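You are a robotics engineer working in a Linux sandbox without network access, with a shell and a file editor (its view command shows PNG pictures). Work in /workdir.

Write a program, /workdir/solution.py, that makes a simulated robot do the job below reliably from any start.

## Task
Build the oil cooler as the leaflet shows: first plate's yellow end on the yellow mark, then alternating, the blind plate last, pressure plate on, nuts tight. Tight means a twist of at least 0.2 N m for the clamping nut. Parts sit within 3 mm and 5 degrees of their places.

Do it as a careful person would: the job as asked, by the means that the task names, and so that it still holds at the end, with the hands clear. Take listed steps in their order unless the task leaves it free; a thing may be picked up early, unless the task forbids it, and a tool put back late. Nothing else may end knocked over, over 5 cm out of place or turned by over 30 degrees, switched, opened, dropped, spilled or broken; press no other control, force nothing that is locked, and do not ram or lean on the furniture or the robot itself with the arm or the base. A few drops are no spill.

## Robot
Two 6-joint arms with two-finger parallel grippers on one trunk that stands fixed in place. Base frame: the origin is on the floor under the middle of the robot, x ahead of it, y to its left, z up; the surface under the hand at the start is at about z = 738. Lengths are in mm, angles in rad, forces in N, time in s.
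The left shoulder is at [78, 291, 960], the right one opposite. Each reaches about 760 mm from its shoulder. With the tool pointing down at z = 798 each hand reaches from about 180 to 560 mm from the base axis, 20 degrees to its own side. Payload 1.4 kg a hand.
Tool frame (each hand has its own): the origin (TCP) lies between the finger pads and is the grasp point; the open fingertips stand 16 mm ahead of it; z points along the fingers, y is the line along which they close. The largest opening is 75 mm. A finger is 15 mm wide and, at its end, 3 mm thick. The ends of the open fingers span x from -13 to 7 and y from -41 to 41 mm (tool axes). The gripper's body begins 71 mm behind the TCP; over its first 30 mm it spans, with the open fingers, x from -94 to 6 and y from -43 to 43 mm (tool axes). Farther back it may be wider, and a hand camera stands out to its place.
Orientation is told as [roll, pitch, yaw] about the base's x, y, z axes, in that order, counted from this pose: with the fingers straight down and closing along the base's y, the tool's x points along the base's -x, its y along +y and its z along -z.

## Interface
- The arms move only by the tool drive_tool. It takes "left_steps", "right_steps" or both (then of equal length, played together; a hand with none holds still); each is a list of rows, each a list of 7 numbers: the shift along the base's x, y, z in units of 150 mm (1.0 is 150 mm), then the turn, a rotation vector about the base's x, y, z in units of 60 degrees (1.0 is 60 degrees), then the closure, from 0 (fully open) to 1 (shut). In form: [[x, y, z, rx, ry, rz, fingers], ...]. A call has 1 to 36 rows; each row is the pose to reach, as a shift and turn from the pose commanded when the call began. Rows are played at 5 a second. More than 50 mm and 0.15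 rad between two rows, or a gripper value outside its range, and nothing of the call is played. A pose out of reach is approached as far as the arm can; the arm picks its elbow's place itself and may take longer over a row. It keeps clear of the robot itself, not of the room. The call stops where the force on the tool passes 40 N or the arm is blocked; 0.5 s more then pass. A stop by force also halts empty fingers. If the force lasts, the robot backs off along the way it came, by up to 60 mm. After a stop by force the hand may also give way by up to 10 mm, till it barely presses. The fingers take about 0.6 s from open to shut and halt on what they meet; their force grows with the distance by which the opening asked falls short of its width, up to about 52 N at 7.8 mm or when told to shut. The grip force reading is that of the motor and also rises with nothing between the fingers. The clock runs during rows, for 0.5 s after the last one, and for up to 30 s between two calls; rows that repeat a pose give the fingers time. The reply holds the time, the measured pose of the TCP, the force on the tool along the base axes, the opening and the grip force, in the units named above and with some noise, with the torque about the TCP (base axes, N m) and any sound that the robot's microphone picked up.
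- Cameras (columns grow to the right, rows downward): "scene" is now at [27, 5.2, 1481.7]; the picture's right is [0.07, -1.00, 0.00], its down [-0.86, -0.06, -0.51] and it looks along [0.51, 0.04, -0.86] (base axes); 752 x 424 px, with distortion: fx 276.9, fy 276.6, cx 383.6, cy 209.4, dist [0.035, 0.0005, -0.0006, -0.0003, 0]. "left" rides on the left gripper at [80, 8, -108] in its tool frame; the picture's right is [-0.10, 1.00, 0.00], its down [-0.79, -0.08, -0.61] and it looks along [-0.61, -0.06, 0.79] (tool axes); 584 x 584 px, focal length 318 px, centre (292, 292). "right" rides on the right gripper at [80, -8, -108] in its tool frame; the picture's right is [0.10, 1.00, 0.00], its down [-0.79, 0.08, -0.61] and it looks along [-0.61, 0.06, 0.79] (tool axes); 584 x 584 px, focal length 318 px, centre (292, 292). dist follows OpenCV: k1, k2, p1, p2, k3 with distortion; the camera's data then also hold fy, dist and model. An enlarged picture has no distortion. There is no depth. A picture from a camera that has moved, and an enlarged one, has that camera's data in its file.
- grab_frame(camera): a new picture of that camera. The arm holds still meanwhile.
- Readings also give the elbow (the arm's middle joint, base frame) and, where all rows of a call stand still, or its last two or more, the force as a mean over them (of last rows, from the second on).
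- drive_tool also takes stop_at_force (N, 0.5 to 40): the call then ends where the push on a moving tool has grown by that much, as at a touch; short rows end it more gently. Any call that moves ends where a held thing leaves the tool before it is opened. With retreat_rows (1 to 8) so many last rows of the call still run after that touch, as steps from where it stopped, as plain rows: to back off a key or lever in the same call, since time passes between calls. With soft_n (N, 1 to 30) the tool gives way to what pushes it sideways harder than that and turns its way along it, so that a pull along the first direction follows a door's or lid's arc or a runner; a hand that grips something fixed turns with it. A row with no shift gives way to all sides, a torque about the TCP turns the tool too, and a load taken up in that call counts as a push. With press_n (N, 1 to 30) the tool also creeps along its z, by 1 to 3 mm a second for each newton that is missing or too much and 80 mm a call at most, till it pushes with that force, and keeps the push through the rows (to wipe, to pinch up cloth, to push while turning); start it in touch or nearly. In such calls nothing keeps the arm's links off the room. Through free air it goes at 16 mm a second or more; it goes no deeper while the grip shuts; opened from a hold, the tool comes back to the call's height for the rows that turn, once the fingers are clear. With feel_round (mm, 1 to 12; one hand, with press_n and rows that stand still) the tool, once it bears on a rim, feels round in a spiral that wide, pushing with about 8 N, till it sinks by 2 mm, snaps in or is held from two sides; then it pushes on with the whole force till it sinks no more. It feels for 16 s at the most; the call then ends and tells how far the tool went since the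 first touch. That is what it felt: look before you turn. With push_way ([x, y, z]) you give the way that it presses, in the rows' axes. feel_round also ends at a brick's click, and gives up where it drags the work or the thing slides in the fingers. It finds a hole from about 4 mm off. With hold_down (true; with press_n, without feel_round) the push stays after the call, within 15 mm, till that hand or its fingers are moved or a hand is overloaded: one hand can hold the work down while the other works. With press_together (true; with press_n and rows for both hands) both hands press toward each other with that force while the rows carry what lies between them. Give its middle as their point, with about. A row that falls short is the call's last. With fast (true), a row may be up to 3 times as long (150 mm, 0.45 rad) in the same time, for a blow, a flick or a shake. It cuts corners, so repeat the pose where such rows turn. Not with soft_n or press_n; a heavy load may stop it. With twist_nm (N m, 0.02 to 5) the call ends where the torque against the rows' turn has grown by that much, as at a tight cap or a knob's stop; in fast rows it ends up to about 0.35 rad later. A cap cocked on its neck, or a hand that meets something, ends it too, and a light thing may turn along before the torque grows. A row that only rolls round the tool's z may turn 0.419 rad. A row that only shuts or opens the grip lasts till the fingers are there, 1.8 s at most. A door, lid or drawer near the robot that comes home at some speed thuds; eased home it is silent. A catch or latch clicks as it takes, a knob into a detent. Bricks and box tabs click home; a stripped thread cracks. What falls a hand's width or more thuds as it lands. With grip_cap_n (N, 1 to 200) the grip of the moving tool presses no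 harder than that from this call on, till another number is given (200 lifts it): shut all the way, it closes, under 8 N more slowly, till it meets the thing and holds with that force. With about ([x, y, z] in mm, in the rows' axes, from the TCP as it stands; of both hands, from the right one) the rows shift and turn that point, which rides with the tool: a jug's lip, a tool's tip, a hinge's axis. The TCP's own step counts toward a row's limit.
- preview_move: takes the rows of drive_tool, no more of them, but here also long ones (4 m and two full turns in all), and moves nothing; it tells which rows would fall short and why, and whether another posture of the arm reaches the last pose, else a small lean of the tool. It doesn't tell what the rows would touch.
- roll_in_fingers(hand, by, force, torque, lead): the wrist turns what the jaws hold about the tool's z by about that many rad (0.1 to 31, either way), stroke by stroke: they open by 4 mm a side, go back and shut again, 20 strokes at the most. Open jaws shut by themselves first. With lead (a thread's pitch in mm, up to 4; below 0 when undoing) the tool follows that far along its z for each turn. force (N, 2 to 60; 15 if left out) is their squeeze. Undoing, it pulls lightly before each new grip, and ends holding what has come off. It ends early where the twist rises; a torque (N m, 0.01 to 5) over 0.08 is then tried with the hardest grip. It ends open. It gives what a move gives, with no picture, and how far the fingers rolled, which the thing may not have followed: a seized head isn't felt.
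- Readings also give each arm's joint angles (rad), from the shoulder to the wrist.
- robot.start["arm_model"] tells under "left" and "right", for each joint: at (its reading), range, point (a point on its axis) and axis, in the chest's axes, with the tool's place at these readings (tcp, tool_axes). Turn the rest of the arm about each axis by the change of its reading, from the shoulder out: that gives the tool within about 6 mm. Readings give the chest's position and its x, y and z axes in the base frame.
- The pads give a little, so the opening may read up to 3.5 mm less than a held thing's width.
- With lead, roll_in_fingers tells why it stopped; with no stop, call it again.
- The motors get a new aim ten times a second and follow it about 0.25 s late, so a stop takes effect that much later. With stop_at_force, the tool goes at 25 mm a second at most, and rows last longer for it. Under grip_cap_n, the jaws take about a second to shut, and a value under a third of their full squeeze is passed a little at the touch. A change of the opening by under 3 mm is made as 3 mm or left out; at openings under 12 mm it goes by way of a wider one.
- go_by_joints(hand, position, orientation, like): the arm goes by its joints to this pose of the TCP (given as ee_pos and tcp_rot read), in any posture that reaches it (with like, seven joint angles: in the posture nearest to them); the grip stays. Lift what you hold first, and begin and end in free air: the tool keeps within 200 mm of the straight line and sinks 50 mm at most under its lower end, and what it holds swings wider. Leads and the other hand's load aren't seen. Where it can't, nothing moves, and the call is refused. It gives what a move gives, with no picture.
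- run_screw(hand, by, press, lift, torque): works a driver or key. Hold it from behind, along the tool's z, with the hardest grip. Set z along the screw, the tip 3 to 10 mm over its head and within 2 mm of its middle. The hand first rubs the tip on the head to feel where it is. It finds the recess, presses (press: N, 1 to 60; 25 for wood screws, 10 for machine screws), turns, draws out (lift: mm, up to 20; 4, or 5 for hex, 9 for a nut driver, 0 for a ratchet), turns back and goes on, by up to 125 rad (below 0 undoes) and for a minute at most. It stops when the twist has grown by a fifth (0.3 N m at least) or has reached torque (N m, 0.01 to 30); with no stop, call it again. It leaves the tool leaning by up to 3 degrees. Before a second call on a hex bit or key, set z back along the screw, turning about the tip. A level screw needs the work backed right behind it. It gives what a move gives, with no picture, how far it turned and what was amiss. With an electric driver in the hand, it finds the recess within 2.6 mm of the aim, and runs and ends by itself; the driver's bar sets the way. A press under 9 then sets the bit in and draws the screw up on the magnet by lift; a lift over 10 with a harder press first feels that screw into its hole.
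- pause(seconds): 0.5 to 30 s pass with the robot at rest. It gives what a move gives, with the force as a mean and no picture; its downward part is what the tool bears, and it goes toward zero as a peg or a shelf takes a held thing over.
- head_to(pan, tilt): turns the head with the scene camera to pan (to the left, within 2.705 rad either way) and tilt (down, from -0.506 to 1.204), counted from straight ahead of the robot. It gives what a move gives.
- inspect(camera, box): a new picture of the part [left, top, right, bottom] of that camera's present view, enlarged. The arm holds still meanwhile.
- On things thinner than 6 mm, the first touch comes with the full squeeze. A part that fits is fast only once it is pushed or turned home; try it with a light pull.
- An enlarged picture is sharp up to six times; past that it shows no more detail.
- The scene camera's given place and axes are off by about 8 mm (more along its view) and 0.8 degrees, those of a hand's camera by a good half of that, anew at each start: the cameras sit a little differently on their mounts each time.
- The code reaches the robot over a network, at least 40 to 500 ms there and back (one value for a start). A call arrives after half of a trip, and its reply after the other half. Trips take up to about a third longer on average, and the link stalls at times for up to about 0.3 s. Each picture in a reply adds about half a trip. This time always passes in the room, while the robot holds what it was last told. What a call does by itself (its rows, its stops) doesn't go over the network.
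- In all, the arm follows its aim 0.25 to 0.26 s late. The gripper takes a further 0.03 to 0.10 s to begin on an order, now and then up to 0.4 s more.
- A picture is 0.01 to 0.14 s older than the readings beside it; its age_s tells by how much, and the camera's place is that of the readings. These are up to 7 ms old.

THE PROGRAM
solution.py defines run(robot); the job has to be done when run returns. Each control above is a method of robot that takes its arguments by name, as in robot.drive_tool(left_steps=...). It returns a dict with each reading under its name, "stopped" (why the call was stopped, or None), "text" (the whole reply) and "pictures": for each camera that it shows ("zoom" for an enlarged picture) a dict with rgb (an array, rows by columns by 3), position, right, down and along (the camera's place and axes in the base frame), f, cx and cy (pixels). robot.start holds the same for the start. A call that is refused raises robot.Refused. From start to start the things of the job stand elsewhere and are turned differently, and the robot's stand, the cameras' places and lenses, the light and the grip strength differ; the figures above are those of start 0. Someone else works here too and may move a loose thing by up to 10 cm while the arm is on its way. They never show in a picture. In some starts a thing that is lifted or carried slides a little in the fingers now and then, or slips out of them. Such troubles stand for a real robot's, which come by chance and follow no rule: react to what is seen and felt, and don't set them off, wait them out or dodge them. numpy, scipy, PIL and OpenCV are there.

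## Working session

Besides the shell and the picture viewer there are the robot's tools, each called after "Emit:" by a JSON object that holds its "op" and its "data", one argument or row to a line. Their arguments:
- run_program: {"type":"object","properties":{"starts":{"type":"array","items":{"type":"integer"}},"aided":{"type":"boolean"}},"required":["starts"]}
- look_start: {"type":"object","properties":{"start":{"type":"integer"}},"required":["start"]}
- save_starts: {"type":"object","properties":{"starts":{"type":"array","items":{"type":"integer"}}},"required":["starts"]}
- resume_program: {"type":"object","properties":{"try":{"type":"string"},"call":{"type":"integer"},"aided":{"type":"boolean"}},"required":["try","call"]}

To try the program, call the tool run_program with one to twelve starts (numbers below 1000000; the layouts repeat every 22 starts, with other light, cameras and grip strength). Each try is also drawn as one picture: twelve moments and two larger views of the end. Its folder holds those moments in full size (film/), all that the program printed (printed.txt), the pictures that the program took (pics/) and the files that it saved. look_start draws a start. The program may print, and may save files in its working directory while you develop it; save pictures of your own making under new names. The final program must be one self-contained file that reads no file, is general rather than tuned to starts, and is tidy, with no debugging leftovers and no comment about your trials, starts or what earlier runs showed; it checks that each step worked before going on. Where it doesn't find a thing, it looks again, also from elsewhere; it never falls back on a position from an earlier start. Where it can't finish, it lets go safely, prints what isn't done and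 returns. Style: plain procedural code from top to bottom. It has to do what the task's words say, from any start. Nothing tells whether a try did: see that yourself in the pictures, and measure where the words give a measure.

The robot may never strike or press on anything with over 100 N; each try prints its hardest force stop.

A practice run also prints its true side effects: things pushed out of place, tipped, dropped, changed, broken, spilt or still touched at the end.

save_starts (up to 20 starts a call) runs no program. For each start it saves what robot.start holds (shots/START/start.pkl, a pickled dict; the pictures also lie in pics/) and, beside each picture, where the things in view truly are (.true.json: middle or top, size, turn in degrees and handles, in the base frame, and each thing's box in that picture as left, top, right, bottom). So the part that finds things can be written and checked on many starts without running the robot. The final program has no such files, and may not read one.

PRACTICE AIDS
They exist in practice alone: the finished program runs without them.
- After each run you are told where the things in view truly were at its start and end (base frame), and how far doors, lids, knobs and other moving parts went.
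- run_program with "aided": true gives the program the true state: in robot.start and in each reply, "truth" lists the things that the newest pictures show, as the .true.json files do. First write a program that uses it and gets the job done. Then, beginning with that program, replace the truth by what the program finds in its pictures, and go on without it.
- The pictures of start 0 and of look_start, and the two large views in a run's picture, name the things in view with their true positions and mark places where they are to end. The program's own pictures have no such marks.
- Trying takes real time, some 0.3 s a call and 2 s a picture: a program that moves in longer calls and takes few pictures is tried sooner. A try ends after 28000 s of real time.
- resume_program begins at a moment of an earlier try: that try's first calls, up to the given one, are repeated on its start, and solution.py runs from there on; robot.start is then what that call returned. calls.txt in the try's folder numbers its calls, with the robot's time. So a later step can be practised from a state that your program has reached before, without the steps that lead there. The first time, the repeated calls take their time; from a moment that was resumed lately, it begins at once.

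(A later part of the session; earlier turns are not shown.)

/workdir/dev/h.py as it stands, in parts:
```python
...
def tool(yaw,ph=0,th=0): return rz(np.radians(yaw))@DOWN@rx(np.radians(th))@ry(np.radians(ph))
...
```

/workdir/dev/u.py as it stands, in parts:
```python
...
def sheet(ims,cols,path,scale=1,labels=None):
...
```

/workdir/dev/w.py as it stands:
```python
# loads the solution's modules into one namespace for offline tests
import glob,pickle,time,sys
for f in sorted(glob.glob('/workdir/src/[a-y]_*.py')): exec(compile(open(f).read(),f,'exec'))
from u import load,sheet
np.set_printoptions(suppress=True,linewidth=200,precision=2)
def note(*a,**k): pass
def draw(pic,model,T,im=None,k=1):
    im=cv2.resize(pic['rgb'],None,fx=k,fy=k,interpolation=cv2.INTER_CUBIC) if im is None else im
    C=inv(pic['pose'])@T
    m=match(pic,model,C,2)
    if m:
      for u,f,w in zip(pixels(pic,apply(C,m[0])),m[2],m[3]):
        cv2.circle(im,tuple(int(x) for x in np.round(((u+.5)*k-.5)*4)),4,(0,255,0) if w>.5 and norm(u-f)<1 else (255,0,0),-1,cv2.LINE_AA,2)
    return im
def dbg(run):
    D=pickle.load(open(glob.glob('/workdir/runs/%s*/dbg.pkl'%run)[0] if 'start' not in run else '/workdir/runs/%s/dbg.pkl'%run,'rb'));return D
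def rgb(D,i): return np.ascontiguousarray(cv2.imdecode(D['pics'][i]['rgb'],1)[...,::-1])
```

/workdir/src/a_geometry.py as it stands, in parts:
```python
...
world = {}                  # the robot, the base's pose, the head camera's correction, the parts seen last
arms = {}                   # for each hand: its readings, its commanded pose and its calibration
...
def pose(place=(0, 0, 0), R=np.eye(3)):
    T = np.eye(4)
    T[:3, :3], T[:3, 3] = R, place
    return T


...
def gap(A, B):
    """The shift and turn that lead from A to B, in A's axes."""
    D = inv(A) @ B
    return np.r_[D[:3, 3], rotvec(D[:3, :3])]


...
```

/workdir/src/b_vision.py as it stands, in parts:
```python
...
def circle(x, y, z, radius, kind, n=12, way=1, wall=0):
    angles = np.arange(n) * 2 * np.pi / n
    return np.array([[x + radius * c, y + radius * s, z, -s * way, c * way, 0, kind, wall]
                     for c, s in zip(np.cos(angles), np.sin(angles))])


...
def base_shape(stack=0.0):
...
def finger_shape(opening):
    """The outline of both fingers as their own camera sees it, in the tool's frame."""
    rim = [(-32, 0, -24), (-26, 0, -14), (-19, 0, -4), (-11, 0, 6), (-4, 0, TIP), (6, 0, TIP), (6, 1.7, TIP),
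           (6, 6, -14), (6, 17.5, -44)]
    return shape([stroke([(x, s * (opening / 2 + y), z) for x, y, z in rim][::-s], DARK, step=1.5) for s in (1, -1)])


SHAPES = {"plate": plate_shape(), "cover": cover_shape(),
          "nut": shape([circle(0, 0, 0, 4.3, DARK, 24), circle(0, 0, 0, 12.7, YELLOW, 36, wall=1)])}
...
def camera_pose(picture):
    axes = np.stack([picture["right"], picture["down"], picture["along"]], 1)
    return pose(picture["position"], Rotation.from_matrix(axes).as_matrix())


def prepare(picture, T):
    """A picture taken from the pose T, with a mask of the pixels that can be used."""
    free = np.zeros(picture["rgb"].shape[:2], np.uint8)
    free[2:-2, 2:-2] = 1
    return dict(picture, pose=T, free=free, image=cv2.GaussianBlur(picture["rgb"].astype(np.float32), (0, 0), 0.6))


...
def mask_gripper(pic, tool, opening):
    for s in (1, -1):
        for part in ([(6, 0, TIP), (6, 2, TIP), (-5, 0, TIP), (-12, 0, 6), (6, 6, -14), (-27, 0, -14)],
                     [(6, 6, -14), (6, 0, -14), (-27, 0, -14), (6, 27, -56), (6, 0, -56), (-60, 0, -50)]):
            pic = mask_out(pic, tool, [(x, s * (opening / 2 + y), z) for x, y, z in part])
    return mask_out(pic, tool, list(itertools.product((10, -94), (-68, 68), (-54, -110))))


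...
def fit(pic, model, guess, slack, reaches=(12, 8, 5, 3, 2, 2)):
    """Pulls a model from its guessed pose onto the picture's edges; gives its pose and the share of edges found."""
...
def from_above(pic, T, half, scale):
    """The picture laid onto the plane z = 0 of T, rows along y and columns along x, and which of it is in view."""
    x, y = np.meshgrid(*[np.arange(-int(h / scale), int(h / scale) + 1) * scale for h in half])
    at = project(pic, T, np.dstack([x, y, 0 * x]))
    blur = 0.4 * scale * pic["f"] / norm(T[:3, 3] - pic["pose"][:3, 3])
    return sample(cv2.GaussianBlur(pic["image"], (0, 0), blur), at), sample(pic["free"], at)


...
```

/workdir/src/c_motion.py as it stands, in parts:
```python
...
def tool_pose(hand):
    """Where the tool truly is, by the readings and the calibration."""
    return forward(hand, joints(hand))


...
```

```bash
cd /workdir; cat runs/014_*/notes.txt | cut -c1-220 | head -90
```

```text
[c0 p-1 0s] PLAN 0 [460.47 323.82 758.33  -0.02   0.03  88.57] left [  4.49  -0.     6.49 180.    26.    -0.  ] 
[c2 p0 2s] lying plate (([-0.08  0.62 -1.97  0.27  0.1  -0.24], 0.94))
[c4 p1 3s] lying plate (([ 1.48  0.06 -0.34  0.29 -0.06  0.2 ], 0.84))
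[c6 p1 4s] down [1.67 0.   0.09] 43.20
[c7 p1 6s] shut 57.00 58.00
[c9 p2 9s] held plate [-1.31  1.01  0.38 -0.13 -0.14 -0.  ] 0.85 57.00
[c11 p3 13s] held plate [ 0.02  0.02 -0.03  0.06  0.03 -0.02] 0.83 57.00
[c11 p3 13s] base [-1.58  0.06 -1.02  0.02  0.34 -0.18] 0.86
[c13 p4 16s] held plate [ 0.09  0.04  0.05 -0.14 -0.   -0.01] 0.86 57.00
[c18 p4 20s] hover [0.69 0.44 0.16] 31.14 0.00
[c20 p5 23s] held plate [-0.09 -0.06  0.    0.3   0.04 -0.01] 0.82 57.00
[c20 p5 23s] on pins 0.59 [-1.44  1.17  0.21  0.35 -0.02 -0.12]
[c21 p5 24s] low 7.04 [0.56 0.8  0.25]
[c24 p6 27s] base [-1.68  0.3   0.14 -0.05  0.46 -0.16] 0.79
[c24 p6 27s] SEATED? [-0.62  0.68 -0.    0.24  0.08 -0.08] 0.91 (((506.00, 76.00, 791.00), -90.00, 0))
[c25 p6 27s] CHECKPOINT 0
[c25 p6 28s] PLAN 1 [372.61 326.12 758.34  -0.03   0.06  88.54] left [ -4.49   0.     6.49 180.    26.   180.  ] 
[c27 p7 31s] lying plate (([ 1.47 -0.42 -1.95  0.15 -0.5   0.05], 0.95))
[c29 p8 32s] lying plate (([-1.75 -0.18 -0.01  0.01 -0.02 -0.28], 0.91))
[c30 p8 33s] down [1.31 0.37 0.35] 93.17
[c31 p8 35s] shut 57.00 58.00
[c33 p9 37s] held plate [-0.03  0.15  0.01  0.25  0.06  0.21] 0.87 57.00
[c35 p10 44s] held plate [-0.28  0.07  0.07 -0.32 -0.04  0.02] 0.82 57.00
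[c35 p10 44s] base [ 0.62  1.52  0.68 -0.13  0.62 -0.64] 0.74
[c37 p11 47s] held plate [ 0.25 -0.01 -0.04 -0.02  0.01  0.01] 0.83 57.00
[c38 p11 48s] hover [0.31 0.52 0.24] 36.60 0.00
[c40 p12 51s] held plate [-0.17  0.05  0.02 -0.16 -0.05  0.02] 0.81 57.00
[c40 p12 51s] on pins 0.45 [ 1.92  0.87  0.6   0.47 -0.18 -0.12]
[c41 p12 54s] low 7.64 [2.04 1.35 0.43]
[c44 p13 56s] base [-1.43  0.01  0.17 -0.05  0.49 -0.14] 0.84
[c44 p13 56s] SEATED? [-1.2  -0.12  0.13  0.38  0.04 -0.26] 0.94 (((506.00, 78.00, 795.00), 90.00, 0))
[c45 p13 57s] CHECKPOINT 1
[c45 p13 57s] PLAN 2 [548.43 321.6  758.11  -0.02   0.01  88.56] left [  3.27  -0.     6.9  180.    20.    -0.  ] 
[c47 p14 59s] lying plate (([ 0.28  0.21 -1.14  0.16  0.   -0.13], 0.93))
[c49 p15 60s] lying plate (([-1.32 -0.05 -0.29  0.26  0.02 -0.16], 0.88))
[c50 p15 61s] down [0.45 0.57 0.18] 33.60
[c51 p15 63s] shut 57.00 58.00
[c53 p16 65s] held plate [-0.06  0.45  0.11  0.11  0.17  0.07] 0.82 57.00
[c55 p17 70s] held plate [ 0.    0.02  0.01 -0.09 -0.03  0.03] 0.80 57.00
[c55 p17 70s] base [-1.41  0.21 -0.74 -0.09  0.38 -0.07] 0.84
[c57 p18 73s] held plate [ 0.54  0.09  0.38 -0.25 -0.13  0.05] 0.81 57.00
[c58 p18 74s] hover [0.31 2.31 0.26] 21.49 0.00
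[c60 p19 77s] held plate [-0.45 -0.08 -0.25  0.37  0.17 -0.07] 0.77 57.00
[c60 p19 77s] on pins 1.17 [-0.81  0.56 -1.69  0.39  0.1  -0.15]
[c61 p19 80s] low 8.01 [0.26 0.5  0.11]
[c64 p20 82s] base [-1.68  0.31 -0.28 -0.08  0.44 -0.17] 0.85
[c64 p20 82s] SEATED? [ 0.09  0.94 -0.11  0.51  0.13  0.04] 0.92 (((506.00, 77.00, 799.00), -90.00, 0))
[c65 p20 83s] CHECKPOINT 2
[c65 p20 83s] PLAN 3 [ 518.17 -183.44  759.03    0.06   -0.04   92.25] right [   4.49   -0.73    3.4  -174.44   25.89    2.43] 
[c68 p21 87s] lying plate (([-1.67  1.31 -0.6   0.2   0.62 -0.  ], 0.88))
[c71 p22 89s] lying plate (([ 1.19 -0.68  0.52  0.27  0.06  0.06], 0.84))
[c76 p22 92s] down [1.49 0.05 0.3 ] 14.45
[c77 p22 94s] shut 57.00 57.78
[c79 p23 96s] held plate [ 0.92 -0.96  0.3  -0.1   0.08  0.28] 0.81 56.80
[c81 p24 105s] held plate [-0.03  0.03 -0.01 -0.07 -0.01  0.  ] 0.82 56.80
[c81 p24 105s] base [ 1.36  1.87 -0.54 -0.09 -0.23 -0.01] 0.77
[c83 p25 107s] held plate [-0.01 -0.   -0.    0.06  0.01  0.  ] 0.81 56.80
[c87 p25 112s] hover [0.67 1.99 0.19] 19.51 -8.00
[c89 p26 115s] held plate [ 0.03  0.02  0.05 -0.15  0.34 -0.02] 0.81 56.80
[c89 p26 115s] on pins 0.65 [-0.51  1.07  0.21  0.16  0.28 -0.08]
[c90 p26 116s] low 19.31 [1.14 1.37 0.28]
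[c93 p27 119s] base [ 2.09  0.95  0.61 -0.05 -0.3   0.08] 0.83
[c93 p27 119s] SEATED? [-0.94  0.44 -0.19  0.25  0.15 -0.  ] 0.91 (((507.00, 78.00, 803.00), 90.00, 0))
[c94 p27 120s] CHECKPOINT 3
[c94 p27 120s] PLAN 4 [ 342.42 -190.12  759.43    0.05   -0.     92.23] left [  5.48  -0.     6.06 180.    31.    -0.  ] 
[c97 p28 125s] lying plate (([-4.2   2.12  3.17  0.15  0.87 -0.18], 0.82))
[c99 p29 127s] lying plate (([ 0.59 -1.35  0.03 -0.    0.24  0.14], 0.81))
[c101 p29 128s] down [1.9  1.46 0.3 ] 45.61
[c102 p29 130s] shut 56.80 58.00
[c104 p30 133s] held plate [-0.74  2.43  0.35  0.16 -0.22 -0.07] 0.82 56.80
[c106 p31 138s] held plate [-0.16 -0.03 -0.11  0.09  0.06  0.01] 0.81 56.80
[c106 p31 138s] base [-2.03 -0.32 -1.27 -0.05  0.45 -0.26] 0.84
[c108 p32 143s] held plate [-0.03  0.01 -0.03  0.04  0.02 -0.01] 0.85 56.80
[c110 p32 145s] hover [0.79 1.56 0.39] 41.99 0.00
[c112 p33 148s] held plate [ 0.1   0.02  0.09 -0.06  0.01  0.02] 0.83 56.80
[c112 p33 148s] on pins 0.25 [-0.67  1.21  0.07 -0.07 -0.21 -0.23]
[c113 p33 150s] low 6.16 [0.64 0.85 0.15]
[c116 p34 154s] base [-0.87 -0.01  0.07 -0.07  0.4  -0.12] 0.81
[c116 p34 154s] SEATED? [-0.87 -0.02 -0.06  0.32  0.12 -0.16] 0.92 (((507.00, 76.00, 807.00), -90.00, 0))
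[c117 p34 154s] CHECKPOINT 4
[c117 p34 154s] PLAN 5 [ 430.18 -186.72  759.47    0.06   -0.03   92.24] right [   4.49   -0.73    3.4  -174.44   25.89    2.43] 
[c120 p35 159s] lying plate (([-0.58  2.97 -2.09  0.31  0.69  0.28], 0.93))
[c122 p36 160s] lying plate (([ 0.49 -0.49 -0.17  0.14  0.08 -0.  ], 0.85))
[c123 p36 161s] down [0.63 0.35 0.18] 8.31
[c124 p36 163s] shut 57.00 57.78
[c126 p37 166s] held plate [-0.16 -0.71  0.47  0.23 -0.16  0.24] 0.79 57.00
[c128 p38 175s] held plate [-0.01  0.02 -0.01  0.03  0.01  0.02] 0.81 57.00
[c128 p38 175s] base [ 1.7   1.77 -0.88 -0.05 -0.16  0.01] 0.82
[c130 p39 178s] held plate [-0.02  0.02 -0.    0.03  0.02 -0.  ] 0.80 57.00
[c137 p39 186s] hover [0.37 0.16 0.14] 18.48 -8.00
```

```bash
cd /workdir; cat runs/014_*/notes.txt | cut -c1-200 | sed -n '/PLAN 6/,$p' | grep -v 'CHECK\|hover' | grep '^\[' | awk 'NR<=9 || /PLAN 8/{f=1} NR==10{f=0} f'; cd dev; python -c "
from w import *
D=dbg('014');n=len(D['pics']);I=[3,5,6,43,44,n-8,n-7,n-6,n-1]
sheet([rgb(D,i) for i in I],3,'a.png',.75,I)"
```

```text
[c144 p41 195s] PLAN 6 [ 606.17 -180.08  758.65    0.04   -0.02   92.26] right [  -5.48    0.7     2.97 -174.17   30.87 -177.  ] 
[c146 p42 198s] lying plate (([ 2.16  0.05 -1.23 -0.03 -0.11  0.09], 0.95))
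[c148 p43 199s] lying plate (([-0.33 -0.    0.26  0.22 -0.16 -0.02], 0.81))
[c157 p43 204s] down [1.12 0.23 0.19] 1.58
[c158 p43 206s] shut 57.00 57.78
[c160 p44 209s] held plate [-1.5  -0.07  0.2   0.16  0.26  0.03] 0.85 57.00
[c162 p45 214s] held plate [ 0.03  0.   -0.04 -0.16  0.   -0.01] 0.85 57.00
[c162 p45 214s] base [ 0.53  0.57 -1.23 -0.   -0.24  0.02] 0.85
[c164 p46 217s] held plate [-0.04 -0.    0.05  0.13  0.01  0.03] 0.83 57.00
[c216 p59 288s] PLAN 8 [616.83  75.28 757.59   0.02   0.02  90.96] left [  95.15   17.75    6.4  -176.81  -19.97  178.91] [460.47 323.82 758.33  -0.02   0.03  88.57]
[c218 p60 292s] lying plate (([-1.09  0.53  0.15  0.   -0.05 -0.19], 0.95))
[c220 p61 293s] lying plate (([ 2.34 -1.   -0.19 -0.01 -0.06  0.25], 0.94))
[c221 p61 293s] down [1.8  1.36 0.32] 7.10
[c222 p61 295s] shut 22.40 23.57
[c224 p62 297s] held plate [-0.12 -1.21 -0.49 -0.37 -0.37 -0.73] 0.94 22.20
[c226 p63 303s] held plate [ 0.04  0.03  0.27  0.05  0.22 -0.04] 0.94 22.20
[c230 p63 307s] PLAN 8 [460.47 323.82 758.33  -0.02   0.03  88.57] left [  4.49  -0.     6.49 180.    26.    -0.  ] 
[c232 p64 311s] lying plate (([-0.18  0.64 -2.42  0.28  0.1  -0.09], 0.94))
[c234 p65 313s] lying plate (([-0.49 -0.14 -0.02  0.21 -0.05 -0.13], 0.83))
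[c235 p65 313s] down [0.69 0.33 0.21] 43.60
[c236 p65 315s] shut 57.00 58.00
[c238 p66 317s] held plate [-0.19  0.28  0.55  0.12 -0.03  0.09] 0.86 57.00
[c240 p67 322s] held plate [-0.01  0.04 -0.   -0.05 -0.02  0.  ] 0.84 57.00
[c240 p67 322s] base [0. 0. 0. 0. 0. 0.] 0.00
[c240 p67 322s] Traceback (most recent call last):
[c240 p67 322s] END 424.90
```

View /workdir/dev/a.png

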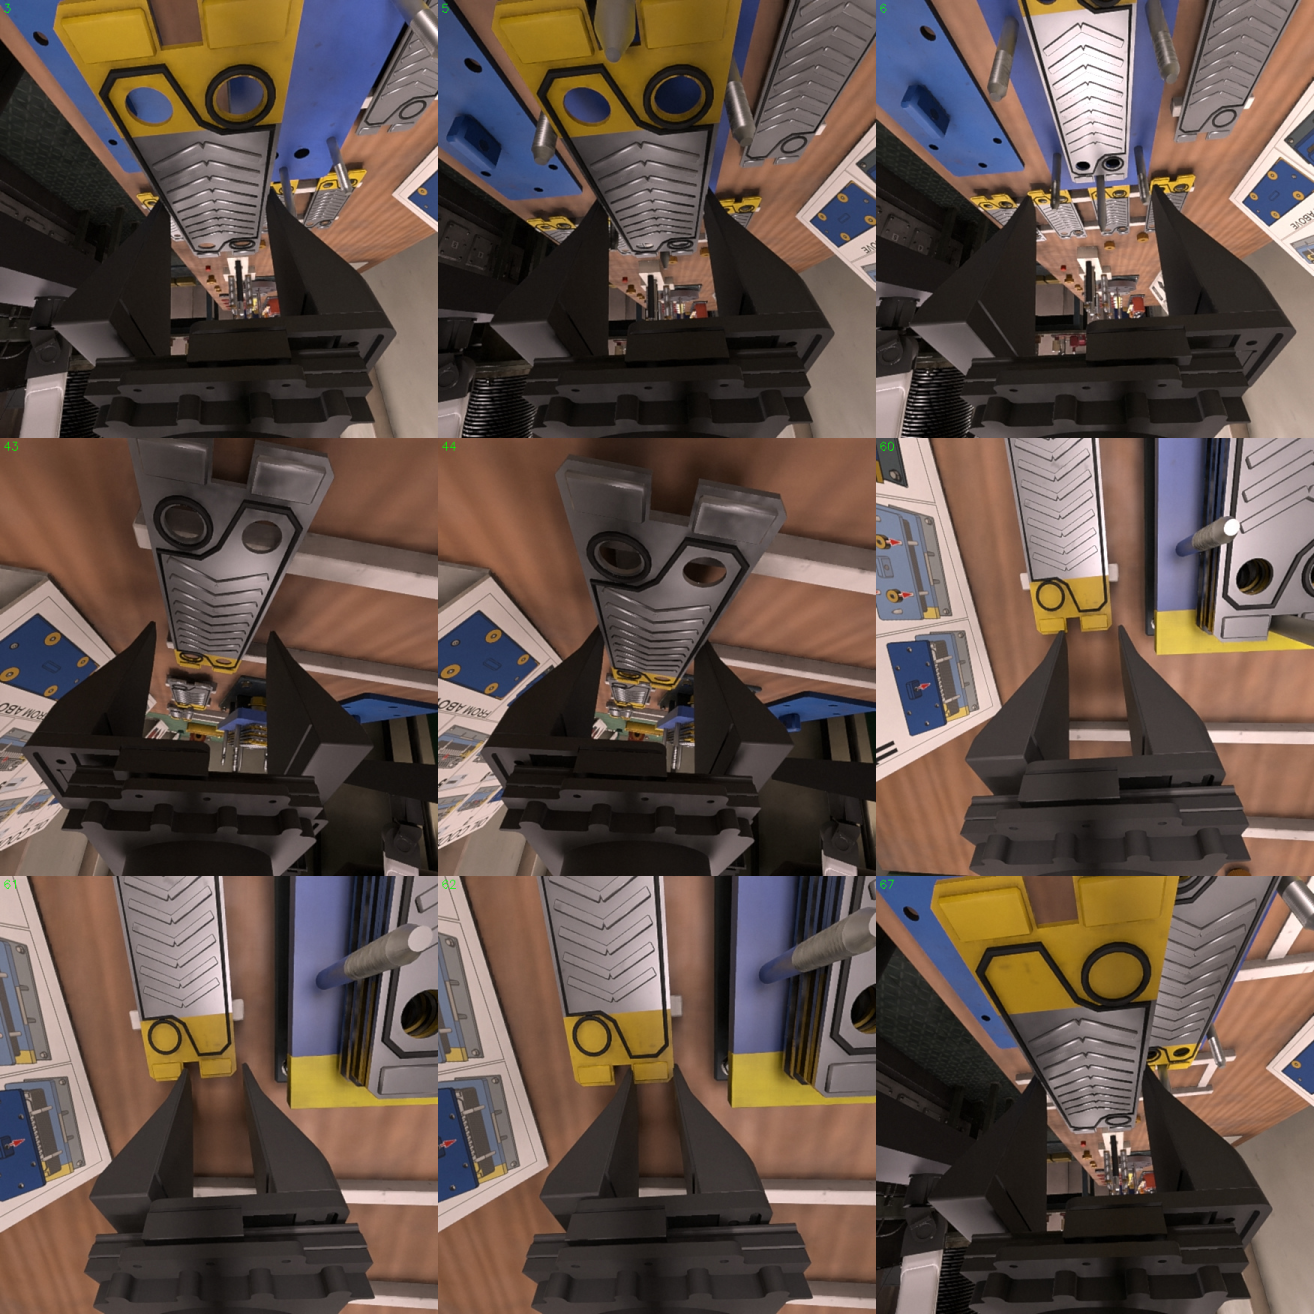

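```bash
cd /workdir/dev; cat > t16.py <<'E'
from w import *
ims=[]
for run,i in (('012',5),('012',6),('013',0),('013',11)):
    D=dbg(run);arms.update(D['arms']);world.update(D['world']);a=arms['left']
    p=dict(D['pics'][i],rgb=rgb(D,i));a['read']=camera_pose(p)@inv(a['given mount']);tool=tool_pose('left')
    pic=mask_gripper(prepare(p,tool@a['mount']),tool,p['opening']['left'])
    B,q=fit(pic,base_shape(),world['base'],(9,9,9,.03,.03,.03))
    N,q2=fit(pic,SHAPES['nut'],B@pose([52,37,66]),(.1,.1,9,.001,.001,.001))
    F,q3=fit(prepare(p,tool@a['mount']),finger_shape(p['opening']['left']),tool,(6,6,6,.003,.003,.003))
    print(gap(world['base'],B),q,gap(B,N),q2,[t['centre'] for t in p['truth'] if 'nut' in t['name'] and t['centre'][2]>800],gap(tool,F),q3)
    top,_=from_above(pic,N,(20,20),.1);top=top.astype(np.uint8).copy()
    for r in (4.3,12.7): cv2.circle(top,(200,200),int(r*10),(0,255,0))
    ims.append(top)
sheet(ims,4,'a.png')
E
python t16.py
```

```text
[-1.08  0.09  0.29 -0.   -0.   -0.  ] 0.8654119372367859 [52.02 36.98 66.96  0.   -0.   -0.  ] 0.7567592263221741 [[469.0, 129.0, 849.0]] [ 2.54 -0.19 -0.41 -0.   -0.    0.  ] 0.7697283029556274
[-0.16  0.03 -0.83 -0.    0.   -0.  ] 0.8613108992576599 [51.99 37.   66.45 -0.    0.   -0.  ] 0.7914837002754211 [[469.0, 129.0, 848.0]] [ 0.92 -0.27  1.68  0.   -0.   -0.  ] 0.8472477793693542
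[ 0.58  0.11 -0.31  0.    0.   -0.  ] 0.7161226868629456 [52.   36.94 66.03 -0.   -0.    0.  ] 0.949999988079071 [[469.0, 129.0, 848.0]] [ 1.61 -0.29  0.86  0.   -0.    0.  ] 0.8382465243339539
[ 0.77  0.11 -0.15  0.    0.    0.  ] 0.7230136394500732 [52.   36.96 61.77 -0.   -0.   -0.  ] 0.949999988079071 [[469.0, 129.0, 844.0]] [ 1.65 -0.29  0.78  0.   -0.    0.  ] 0.8654438853263855
```

View /workdir/dev/a.png

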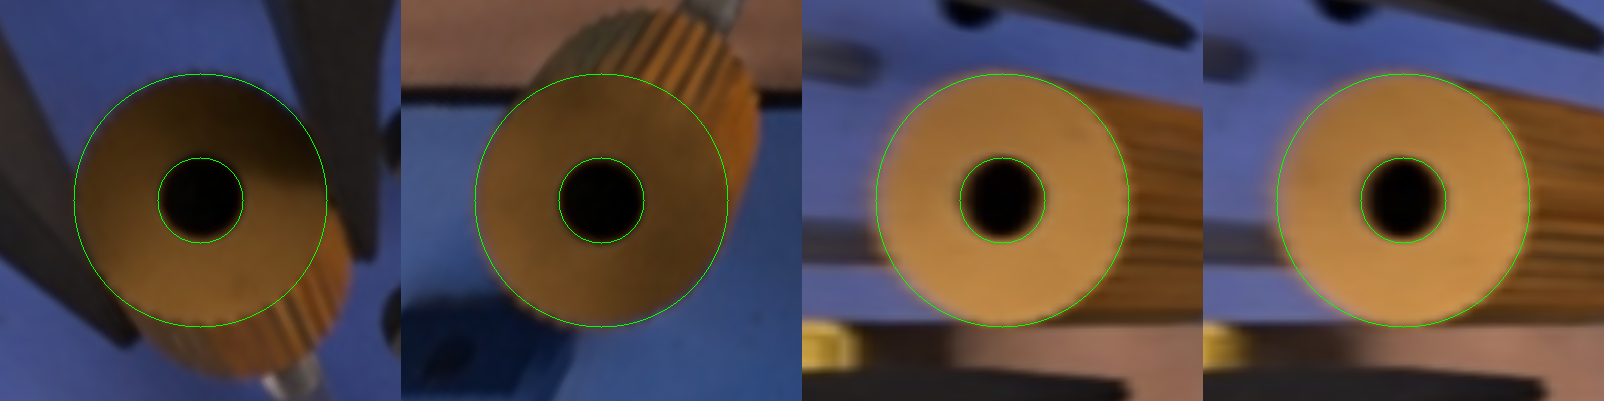

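```bash
cd /workdir && cat build.sh && wc src/* && cat src/a_geometry.py src/b_vision.py
```

```text
#!/bin/bash
# build.sh [experiment.py] : development build;  build.sh final : clean build
cd /workdir/src
if [ "$1" = final ]; then cat [a-y]_*.py | grep -v '#dbg$' > ../solution.py
else cat [a-y]_*.py $1 z_debug.py > ../solution.py; fi
python -m py_compile ../solution.py; rm -rf ../__pycache__
  123   649  4056 src/a_geometry.py
  274  2020 13820 src/b_vision.py
  135   788  5706 src/c_motion.py
  150   871  7316 src/d_looking.py
  126  1080  7043 src/e_planning.py
  142   888  6883 src/f_handling.py
   40   300  2581 src/z_debug.py
  990  6596 47405 total
"""Builds the plate oil cooler: eight channel plates, the blind plate, the pressure plate and four nuts.

Lengths are in mm and poses are 4 x 4 matrices. A part's frame lies in the middle of its top face, with x toward its
yellow end and z up. The arms are first calibrated against the cooler's base; after that every part is found with the
head camera, measured again with the hand camera, and checked once it has been put in place.
"""
import functools
import itertools

import cv2
import numpy as np
from numpy.linalg import inv, norm
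from scipy.optimize import least_squares
from scipy.spatial.transform import Rotation

SIDE = {"left": 1.0, "right": -1.0}
OTHER = {"left": "right", "right": "left"}
DOWN = np.diag([-1.0, 1.0, -1.0])
DEG = np.pi / 180
TIP = 12.3                  # fingertips ahead of the TCP
BASE_HEIGHT = 52.0          # top of the cooler's base over the table
PLATE_ON_RAILS = 16.0       # top of a plate's sheet over the table
PLATE_STEP = 4.0
COVER_THICKNESS = 8.0
NUT_HEIGHT = 16.0
PIN_HEIGHT = 64.0
STUD_HEIGHT = 57.2
PINS = [(89.0, 0.0), (-89.0, 0.0)]
STUDS = [(52.0, 37.0), (-52.0, -37.0), (-52.0, 37.0), (52.0, -37.0)]

world = {}                  # the robot, the base's pose, the head camera's correction, the parts seen last
arms = {}                   # for each hand: its readings, its commanded pose and its calibration


# ---------------------------------------------------------------- geometry

def rot(vector):
    return cv2.Rodrigues(np.array(vector, float))[0]


def rotvec(R):
    return Rotation.from_matrix(R).as_rotvec()


def rx(angle):
    return rot([angle, 0, 0])


def ry(angle):
    return rot([0, angle, 0])


def rz(angle):
    return rot([0, 0, angle])


def pose(place=(0, 0, 0), R=np.eye(3)):
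    T = np.eye(4)
    T[:3, :3], T[:3, 3] = R, place
    return T


def raised(T, height):
    return pose([0, 0, height]) @ T


def heading(T):
    return np.arctan2(T[1, 0], T[0, 0])


def levelled(T):
    return pose(T[:3, 3], rz(heading(T)))


def apply(T, points):
    return np.asarray(points, float) @ T[:3, :3].T + T[:3, 3]


def nudge(T, change):
    return T @ pose(change[:3], rot(change[3:]))


def gap(A, B):
    """The shift and turn that lead from A to B, in A's axes."""
    D = inv(A) @ B
    return np.r_[D[:3, 3], rotvec(D[:3, :3])]


def unit(vectors):
    return vectors / (norm(vectors, axis=-1, keepdims=True) + 1e-12)


def forward(hand, q):
    """The tool's pose for six joint angles."""
    s, forearm = SIDE[hand], 1.811 - q[1] - q[2]
    pitch = ry(q[1] + q[2] + q[3] - np.pi)
    R = pitch @ rx(s * (q[4] - np.pi / 2)) @ rz(s * q[5]) @ DOWN
    wrist = [20 + 264 * np.sin(q[1]) + 252.2 * np.cos(forearm), 0, 264 * np.cos(q[1]) + 252.2 * np.sin(forearm)]
    return pose([60, 300 * s, 960], rz(-s * q[0])) @ pose(wrist - 74 * pitch[:, 2] + R @ [44, 0, 166.3], R)


def inverse(hand, T):
    """The joint angles for a pose of the tool, and how many mm the arm could stretch further."""
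    s, R = SIDE[hand], T[:3, :3]
    wrist = T[:3, 3] - R @ [44, 0, 166.3] - [60, 300 * s, 960]
    azimuth = np.arctan2(wrist[1], wrist[0])
    M = rz(-azimuth) @ R @ DOWN
    pitch, lean, roll = np.arctan2(M[0, 2], M[2, 2]), -np.arcsin(M[1, 2]), np.arctan2(M[1, 0], M[1, 1])
    out, up = np.hypot(wrist[0], wrist[1]) - 20 + 74 * np.sin(pitch), wrist[2] + 74 * np.cos(pitch)
    span = np.hypot(out, up)
    bend = np.arccos(np.clip((span ** 2 - 264 ** 2 - 252.2 ** 2) / (2 * 264 * 252.2), -1, 1))
    rise = np.arctan2(up, out) + np.arctan2(252.2 * np.sin(bend), 264 + 252.2 * np.cos(bend))
    shoulder, elbow = np.pi / 2 - rise, 1.811 - np.pi / 2 + bend
    q = [-s * azimuth, shoulder, elbow, pitch + np.pi - shoulder - elbow, np.pi / 2 + s * lean, s * roll]
    return np.array(q), 516.2 - span


def spare_reach(hand, T):
    """How far a pose lies within the arm's stretch and the wrist's limits; below zero it is out of reach."""
    q, stretch = inverse(hand, T)
    q = q - arms[hand]["offsets"]
    return min(stretch - 5, 200 * (1.48 - abs(q[3])), 200 * (2.02 - abs(q[5])))


# ---------------------------------------------------------------- edge models of the parts

BLUE, YELLOW, LINE, DARK, ANY = range(5)    # what lies on the inner side of an edge


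def stroke(points, kind, z=0.0, wall=0, step=4.0):
    """Samples along a polyline with its inside on the left: place, direction, kind, whether a wall drops from it."""
    points = np.array([list(p) + [z] * (3 - len(p)) for p in points], float)
    rows = []
    for a, b in zip(points[:-1], points[1:]):
        n = max(1, int(norm(b - a) / step))
        rows += [[*(a + (b - a) * (i + 0.5) / n), *unit(b - a), kind, wall] for i in range(n)]
    return np.array(rows)


def circle(x, y, z, radius, kind, n=12, way=1, wall=0):
    angles = np.arange(n) * 2 * np.pi / n
    return np.array([[x + radius * c, y + radius * s, z, -s * way, c * way, 0, kind, wall]
                     for c, s in zip(np.cos(angles), np.sin(angles))])


def shape(edges, posts=(), block=None):
    """A model: edge samples, upright cylinders (x, y, radius, from, to) and the corner of a block that hides them."""
    return dict(edges=np.vstack(edges), posts=posts, block=block)


def base_shape(stack=0.0):
    edges = [stroke([(84, 50), (-105, 50), (-110, 45), (-110, -45), (-105, -50), (84, -50)], BLUE, wall=1, step=5),
             stroke([(84, -50), (84, 50)], BLUE),
             stroke([(84, -50), (110, -50), (110, 50), (84, 50)], YELLOW, wall=1)]
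    edges += [circle(x, y, 0, 7.2, BLUE, 10, -1) for x in (67, -67) for y in (14.5, -14.5)]
    edges += [circle(x, y, PIN_HEIGHT, 1.5, ANY, 6) for x, y in PINS]
    edges += [circle(x, y, STUD_HEIGHT, 2.15, ANY, 6) for x, y in STUDS]
    posts = [(x, y, 4.4, 20, 50) for x, y in PINS] + [(x, y, 4.0, 25, 50) for x, y in STUDS]
    return shape(edges, posts, (96, 30, stack) if stack else None)


def plate_shape():
    gasket = [(0, -26), (53.3, -26), (53.3, -8), (60.3, -1), (79.5, 6), (79.5, 20), (74, 26), (0, 26)]
    end = [(78, -29), (91, -29), (95, -25), (95, -5.4), (83.6, -5.4), (83.6, 5.4), (95, 5.4), (95, 25), (91, 29),
           (78, 29)]
    return shape([stroke(gasket, LINE, 0.8), stroke([(-x, y) for x, y in gasket], LINE, 0.8),
                  circle(67, -14.5, 0.8, 9.7, LINE, 16), circle(-67, -14.5, 0.8, 9.7, LINE, 16),
                  stroke([(56, 24), (56, -3)], YELLOW), stroke([(56, -29)] + end + [(56, 29)], YELLOW, wall=1),
                  stroke([(-x, -y) for x, y in end], ANY, wall=1)])


def cover_shape():
    rim = [(-103, -48), (103, -48), (107, -44), (107, 44), (103, 48)]
    edges = [stroke([(s * x, s * y) for x, y in rim], BLUE, wall=1, step=5) for s in (1, -1)]
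    edges += [circle(x, y, 0, 4.85, BLUE, way=-1) for x, y in PINS]
    edges += [circle(x, y, 0, 4.4, BLUE, way=-1) for x, y in STUDS]
    return shape(edges)


def finger_shape(opening):
    """The outline of both fingers as their own camera sees it, in the tool's frame."""
    rim = [(-32, 0, -24), (-26, 0, -14), (-19, 0, -4), (-11, 0, 6), (-4, 0, TIP), (6, 0, TIP), (6, 1.7, TIP),
           (6, 6, -14), (6, 17.5, -44)]
    return shape([stroke([(x, s * (opening / 2 + y), z) for x, y, z in rim][::-s], DARK, step=1.5) for s in (1, -1)])


SHAPES = {"plate": plate_shape(), "cover": cover_shape(),
          "nut": shape([circle(0, 0, 0, 4.3, DARK, 24), circle(0, 0, 0, 12.7, YELLOW, 36, wall=1)])}


# ---------------------------------------------------------------- fitting models to pictures

def pixels(pic, points):
    """Where points, given in the camera's frame, lie in the picture."""
    return points[..., :2] / np.maximum(points[..., 2:], 1.0) * pic["f"] + [pic["cx"] - 0.5, pic["cy"] - 0.5]


def project(pic, T, points):
    return pixels(pic, apply(inv(pic["pose"]) @ T, points))


def sample(image, at):
    at = at.astype(np.float32)
    return cv2.remap(image, at[..., 0], at[..., 1], cv2.INTER_LINEAR, borderMode=cv2.BORDER_REPLICATE)


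def camera_pose(picture):
    axes = np.stack([picture["right"], picture["down"], picture["along"]], 1)
    return pose(picture["position"], Rotation.from_matrix(axes).as_matrix())


def prepare(picture, T):
    """A picture taken from the pose T, with a mask of the pixels that can be used."""
    free = np.zeros(picture["rgb"].shape[:2], np.uint8)
    free[2:-2, 2:-2] = 1
    return dict(picture, pose=T, free=free, image=cv2.GaussianBlur(picture["rgb"].astype(np.float32), (0, 0), 0.6))


def mask_out(pic, T, corners):
    """The picture without what a convex body at T hides."""
    hull = cv2.convexHull(np.clip(project(pic, T, corners), -5000, 5000).round().astype(np.int32))
    free = cv2.fillConvexPoly(pic["free"].copy(), hull, 0)
    return dict(pic, free=cv2.polylines(free, [hull], True, 0, 6))


def mask_gripper(pic, tool, opening):
    for s in (1, -1):
        for part in ([(6, 0, TIP), (6, 2, TIP), (-5, 0, TIP), (-12, 0, 6), (6, 6, -14), (-27, 0, -14)],
                     [(6, 6, -14), (6, 0, -14), (-27, 0, -14), (6, 27, -56), (6, 0, -56), (-60, 0, -50)]):
            pic = mask_out(pic, tool, [(x, s * (opening / 2 + y), z) for x, y, z in part])
    return mask_out(pic, tool, list(itertools.product((10, -94), (-68, 68), (-54, -110))))


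def visible_edges(model, eye):
    rows = [model["edges"]]
    for x, y, radius, low, high in model["posts"]:
        side = unit(np.array([y - eye[1], eye[0] - x])) * radius
        rows += [stroke([(*c, low), (*c, high)], ANY, step=5) for c in ((x, y) + side, (x, y) - side)]
    edges = np.vstack(rows)
    if model["block"] is None:
        return edges
    ray = unit(eye - edges[:, :3]) + 1e-9
    near, far = np.sort([(s * np.array(model["block"]) - edges[:, :3]) / ray for s in (1, -1)], axis=0)
    return edges[far.min(1) < np.maximum(near.max(1), 0)]


def match(pic, model, T, reach):
    """For the samples of a model at T (camera frame): place, normal, nearest fitting edge pixel and its weight."""
    eye = inv(T)[:3, 3]
    edges = visible_edges(model, eye)
    at = pixels(pic, apply(T, edges[:, :3]))
    seen = sample(pic["free"], at[None])[0] > 0
    if seen.sum() < 0.2 * len(model["edges"]):
        return None
    edges, at = edges[seen], at[seen]
    points, way, kind = edges[:, :3], edges[:, 3:6], edges[:, 6]
    outward = np.cross(way, [0, 0, 1.0])
    along = pixels(pic, apply(T, points + way)) - at
    normal = unit(along)[:, ::-1] * [-1, 1]
    width = np.abs(np.sum((pixels(pic, apply(T, points + outward)) - at) * normal, 1))
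    across = np.where(kind == LINE, np.maximum(1.7 * width + 0.3, 1.3), 1.0)[:, None, None] * normal[:, None]
    steps = np.arange(-reach - 0.5, reach + 0.6, 0.5)
    line = at[:, None] + steps[:, None] * normal[:, None]
    inner, middle, outer = [sum(sample(pic["image"], line + k * across + j * along[:, None]) for j in (-0.7, 0, 0.7)) / 3
                            for k in (-1, 0, 1)]
    change = inner - outer
    bluer = change[..., 2] - change[..., 0]
    walled = ((edges[:, 7] > 0) & (np.sum(outward * unit(eye - points), 1) > 0.08))[:, None]
    contrast = np.choose(kind.astype(int)[:, None], [
        np.where(walled, change[..., 2], bluer), np.where(walled, change[..., 0], -bluer),
        np.minimum(inner.max(2), outer.max(2)) - middle.max(2), -change.mean(2), norm(change, axis=2) / 1.7])
    contrast = contrast / (middle.mean((1, 2))[:, None] + 15)
    a, b, c = contrast[:, :-2], contrast[:, 1:-1], contrast[:, 2:]
    merit = np.where((b >= a) & (b > c) & (b > 0.04), b / (np.abs(b) + 0.3), 0) * np.exp(-(steps[1:-1] / reach) ** 2)
    best = np.arange(len(edges)), merit.argmax(1)
    a, b, c, found = a[best], b[best], c[best], merit[best] > 0
    offset = steps[1:-1][best[1]] + np.where(found, 0.25 * (c - a) / np.maximum(2 * b - a - c, 1e-6), 0)
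    return points, normal, at + normal * offset[:, None], found * np.clip(b / 0.15, 0, 1)


def fit(pic, model, guess, slack, reaches=(12, 8, 5, 3, 2, 2)):
    """Pulls a model from its guessed pose onto the picture's edges; gives its pose and the share of edges found."""
    first = T = inv(pic["pose"]) @ guess
    prior = np.diag(1 / np.square(slack))
    for reach in reaches:
        matched = match(pic, model, T, reach)
        if matched is None:
            return guess, 0.0
        points, normal, found, weight = matched
        for _ in range(4):
            P = apply(T, points)
            miss = np.sum((found - pixels(pic, P)) * normal, 1)
            slope = np.c_[normal, -np.sum(normal * P[:, :2], 1) / P[:, 2]] * pic["f"] / P[:, 2:] @ T[:3, :3]
            J = np.c_[slope, np.cross(points, slope)]
            w = weight / (1 + (miss / (0.35 * reach)) ** 2) ** 2 / (0.5 * reach) ** 2
            T = nudge(T, np.linalg.solve(J.T @ (J * w[:, None]) + prior, J.T @ (w * miss) + prior @ gap(T, first)))
    return pic["pose"] @ T, float(np.mean(weight * (np.abs(miss) < 0.5 * reaches[-1])))


def best_fit(pic, model, guesses, slack, reaches=(12, 8, 5, 3, 2, 2)):
    """The best of the fits from several guesses; it stops at the first one that is beyond doubt."""
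    best = None, -1.0
    for guess in guesses:
        best = max(best, fit(pic, model, guess, slack, reaches), key=lambda result: result[1])
        if best[1] > 0.85:
            break
    return best


def along_sight(pic, T, height):
    """T moved along the line of sight until it lies that much higher."""
    sight = pic["pose"][:3, 3] - T[:3, 3]
    return pose(sight * height / sight[2]) @ T


def from_above(pic, T, half, scale):
    """The picture laid onto the plane z = 0 of T, rows along y and columns along x, and which of it is in view."""
    x, y = np.meshgrid(*[np.arange(-int(h / scale), int(h / scale) + 1) * scale for h in half])
    at = project(pic, T, np.dstack([x, y, 0 * x]))
    blur = 0.4 * scale * pic["f"] / norm(T[:3, 3] - pic["pose"][:3, 3])
    return sample(cv2.GaussianBlur(pic["image"], (0, 0), blur), at), sample(pic["free"], at)


def peaks(score, scale, count, apart):
    """The highest separate cells of a map from above, and their shifts from its middle."""
    score, found = score.astype(np.float32), []
    while len(found) < count and score.max() > 0:
        row, col = np.unravel_index(score.argmax(), score.shape)
        found.append(((row, col), [(col - score.shape[1] // 2) * scale, (row - score.shape[0] // 2) * scale, 0]))
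        cv2.circle(score, (int(col), int(row)), int(apart / scale), 0, -1)
    return found


def search(pic, model, T, radius, turns, count=1, scale=1.5):
    """The likeliest poses of a flat part in the plane of T, within radius (x, y) of it and at the given turns."""
    size = int(125 / scale)
    top, free = from_above(pic, T, np.add(radius, 125), scale)
    level = cv2.GaussianBlur(top.mean(2), (0, 0), 5) + 15
    gy, gx = np.gradient(cv2.GaussianBlur(top[..., 2] - top[..., 0], (0, 0), 0.7)) / level
    strength = np.hypot(gx, gy) + 0.1
    line = cv2.morphologyEx(top.max(2), cv2.MORPH_BLACKHAT, np.ones((5, 5))) / level
    line = line / (line + 0.3)
    maps = [cv2.GaussianBlur((m * free).astype(np.float32), (0, 0), 1.3)
            for m in (gx / strength, gy / strength, 2 * (line - cv2.GaussianBlur(line, (0, 0), 4)))]
    edges = model["edges"][model["edges"][:, 6] != ANY]
    sign = (edges[:, 6] == BLUE) * 1.0 - (edges[:, 6] == YELLOW)
    scores = []
    for turn in turns:
        points, way = edges[:, :3] @ rz(turn).T, edges[:, 3:6] @ rz(turn).T
        cells = tuple(np.round(points[:, 1::-1] / scale).astype(int).T + size)
        total = 0
        for image, weight in zip(maps, (-way[:, 1] * sign, way[:, 0] * sign, edges[:, 6] == LINE)):
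            if weight.any():
                stamp = np.zeros((2 * size + 1, 2 * size + 1), np.float32)
                np.add.at(stamp, cells, weight)
                total = total + cv2.matchTemplate(image, stamp, cv2.TM_CCORR)
        scores.append(total)
    which = np.argmax(scores, 0)
    return [T @ pose(shift, rz(turns[which[cell]])) for cell, shift in peaks(np.max(scores, 0), scale, count, 30)]


def search_nuts(pic, T, radius, count):
    """Places in the plane of T where an even, brass-coloured ring surrounds a black hole."""
    top, free = from_above(pic, T, np.add(radius, 12), 1.0)
    distance = np.hypot(*np.mgrid[-12:13, -12:13])

    def mean(image, low, high):
        band = ((distance >= low) & (distance <= high)).astype(np.float32)
        return cv2.filter2D(image, -1, band / band.sum())

    ring = mean(top, 6.5, 10.5)
    spread = np.sqrt(np.maximum(mean(top ** 2, 6.5, 10.5) - ring ** 2, 0).sum(2))
    score = 0.7 - (mean(top[..., 0], 0, 2.5) + 1.5 * spread + 3) / (ring[..., 0] + 3)
    score *= (ring[..., 2] < 0.75 * ring[..., 0]) & (mean(free.astype(np.float32), 0, 10.5) > 0.9)
    return [T @ pose(shift) for _, shift in peaks(score, 1.0, count, 20)]


def is_blind(pic, T):
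    """Whether the plate at T lacks the ports that a channel plate has inside its gasket."""
    spreads = []
    for x in (67, -67):
        port, free = from_above(pic, T @ pose([x, 14.5, 0]), (6, 6), 1.0)
        if free.all():
            spreads.append(norm(port.std((0, 1))) / norm(port.mean((0, 1))))
    return bool(min(spreads, default=1.0) < 0.35)


def find_lying(pic, kind, around, radius, turns=(0.0,), count=1):
    """Parts of one kind that lie flat near the plane of the pose `around`, as (pose, quality), the best first."""
    model, slack = SHAPES[kind], (20, 20, 1.0 if kind == "nut" else 6, 0.008, 0.008, 0.1)
    if kind == "nut":
        found = [fit(pic, model, T, slack, (3, 2, 2)) for T in search_nuts(pic, around, radius, count)]
    else:
        found = [best_fit(pic, model, [along_sight(pic, T, height) for height in (0, 4, -4, -14)], slack,
                          (8, 5, 3, 2, 2)) for T in search(pic, model, around, radius, turns, count)]
    return sorted([part for part in found if part[1] > 0.72], key=lambda part: -part[1])
```

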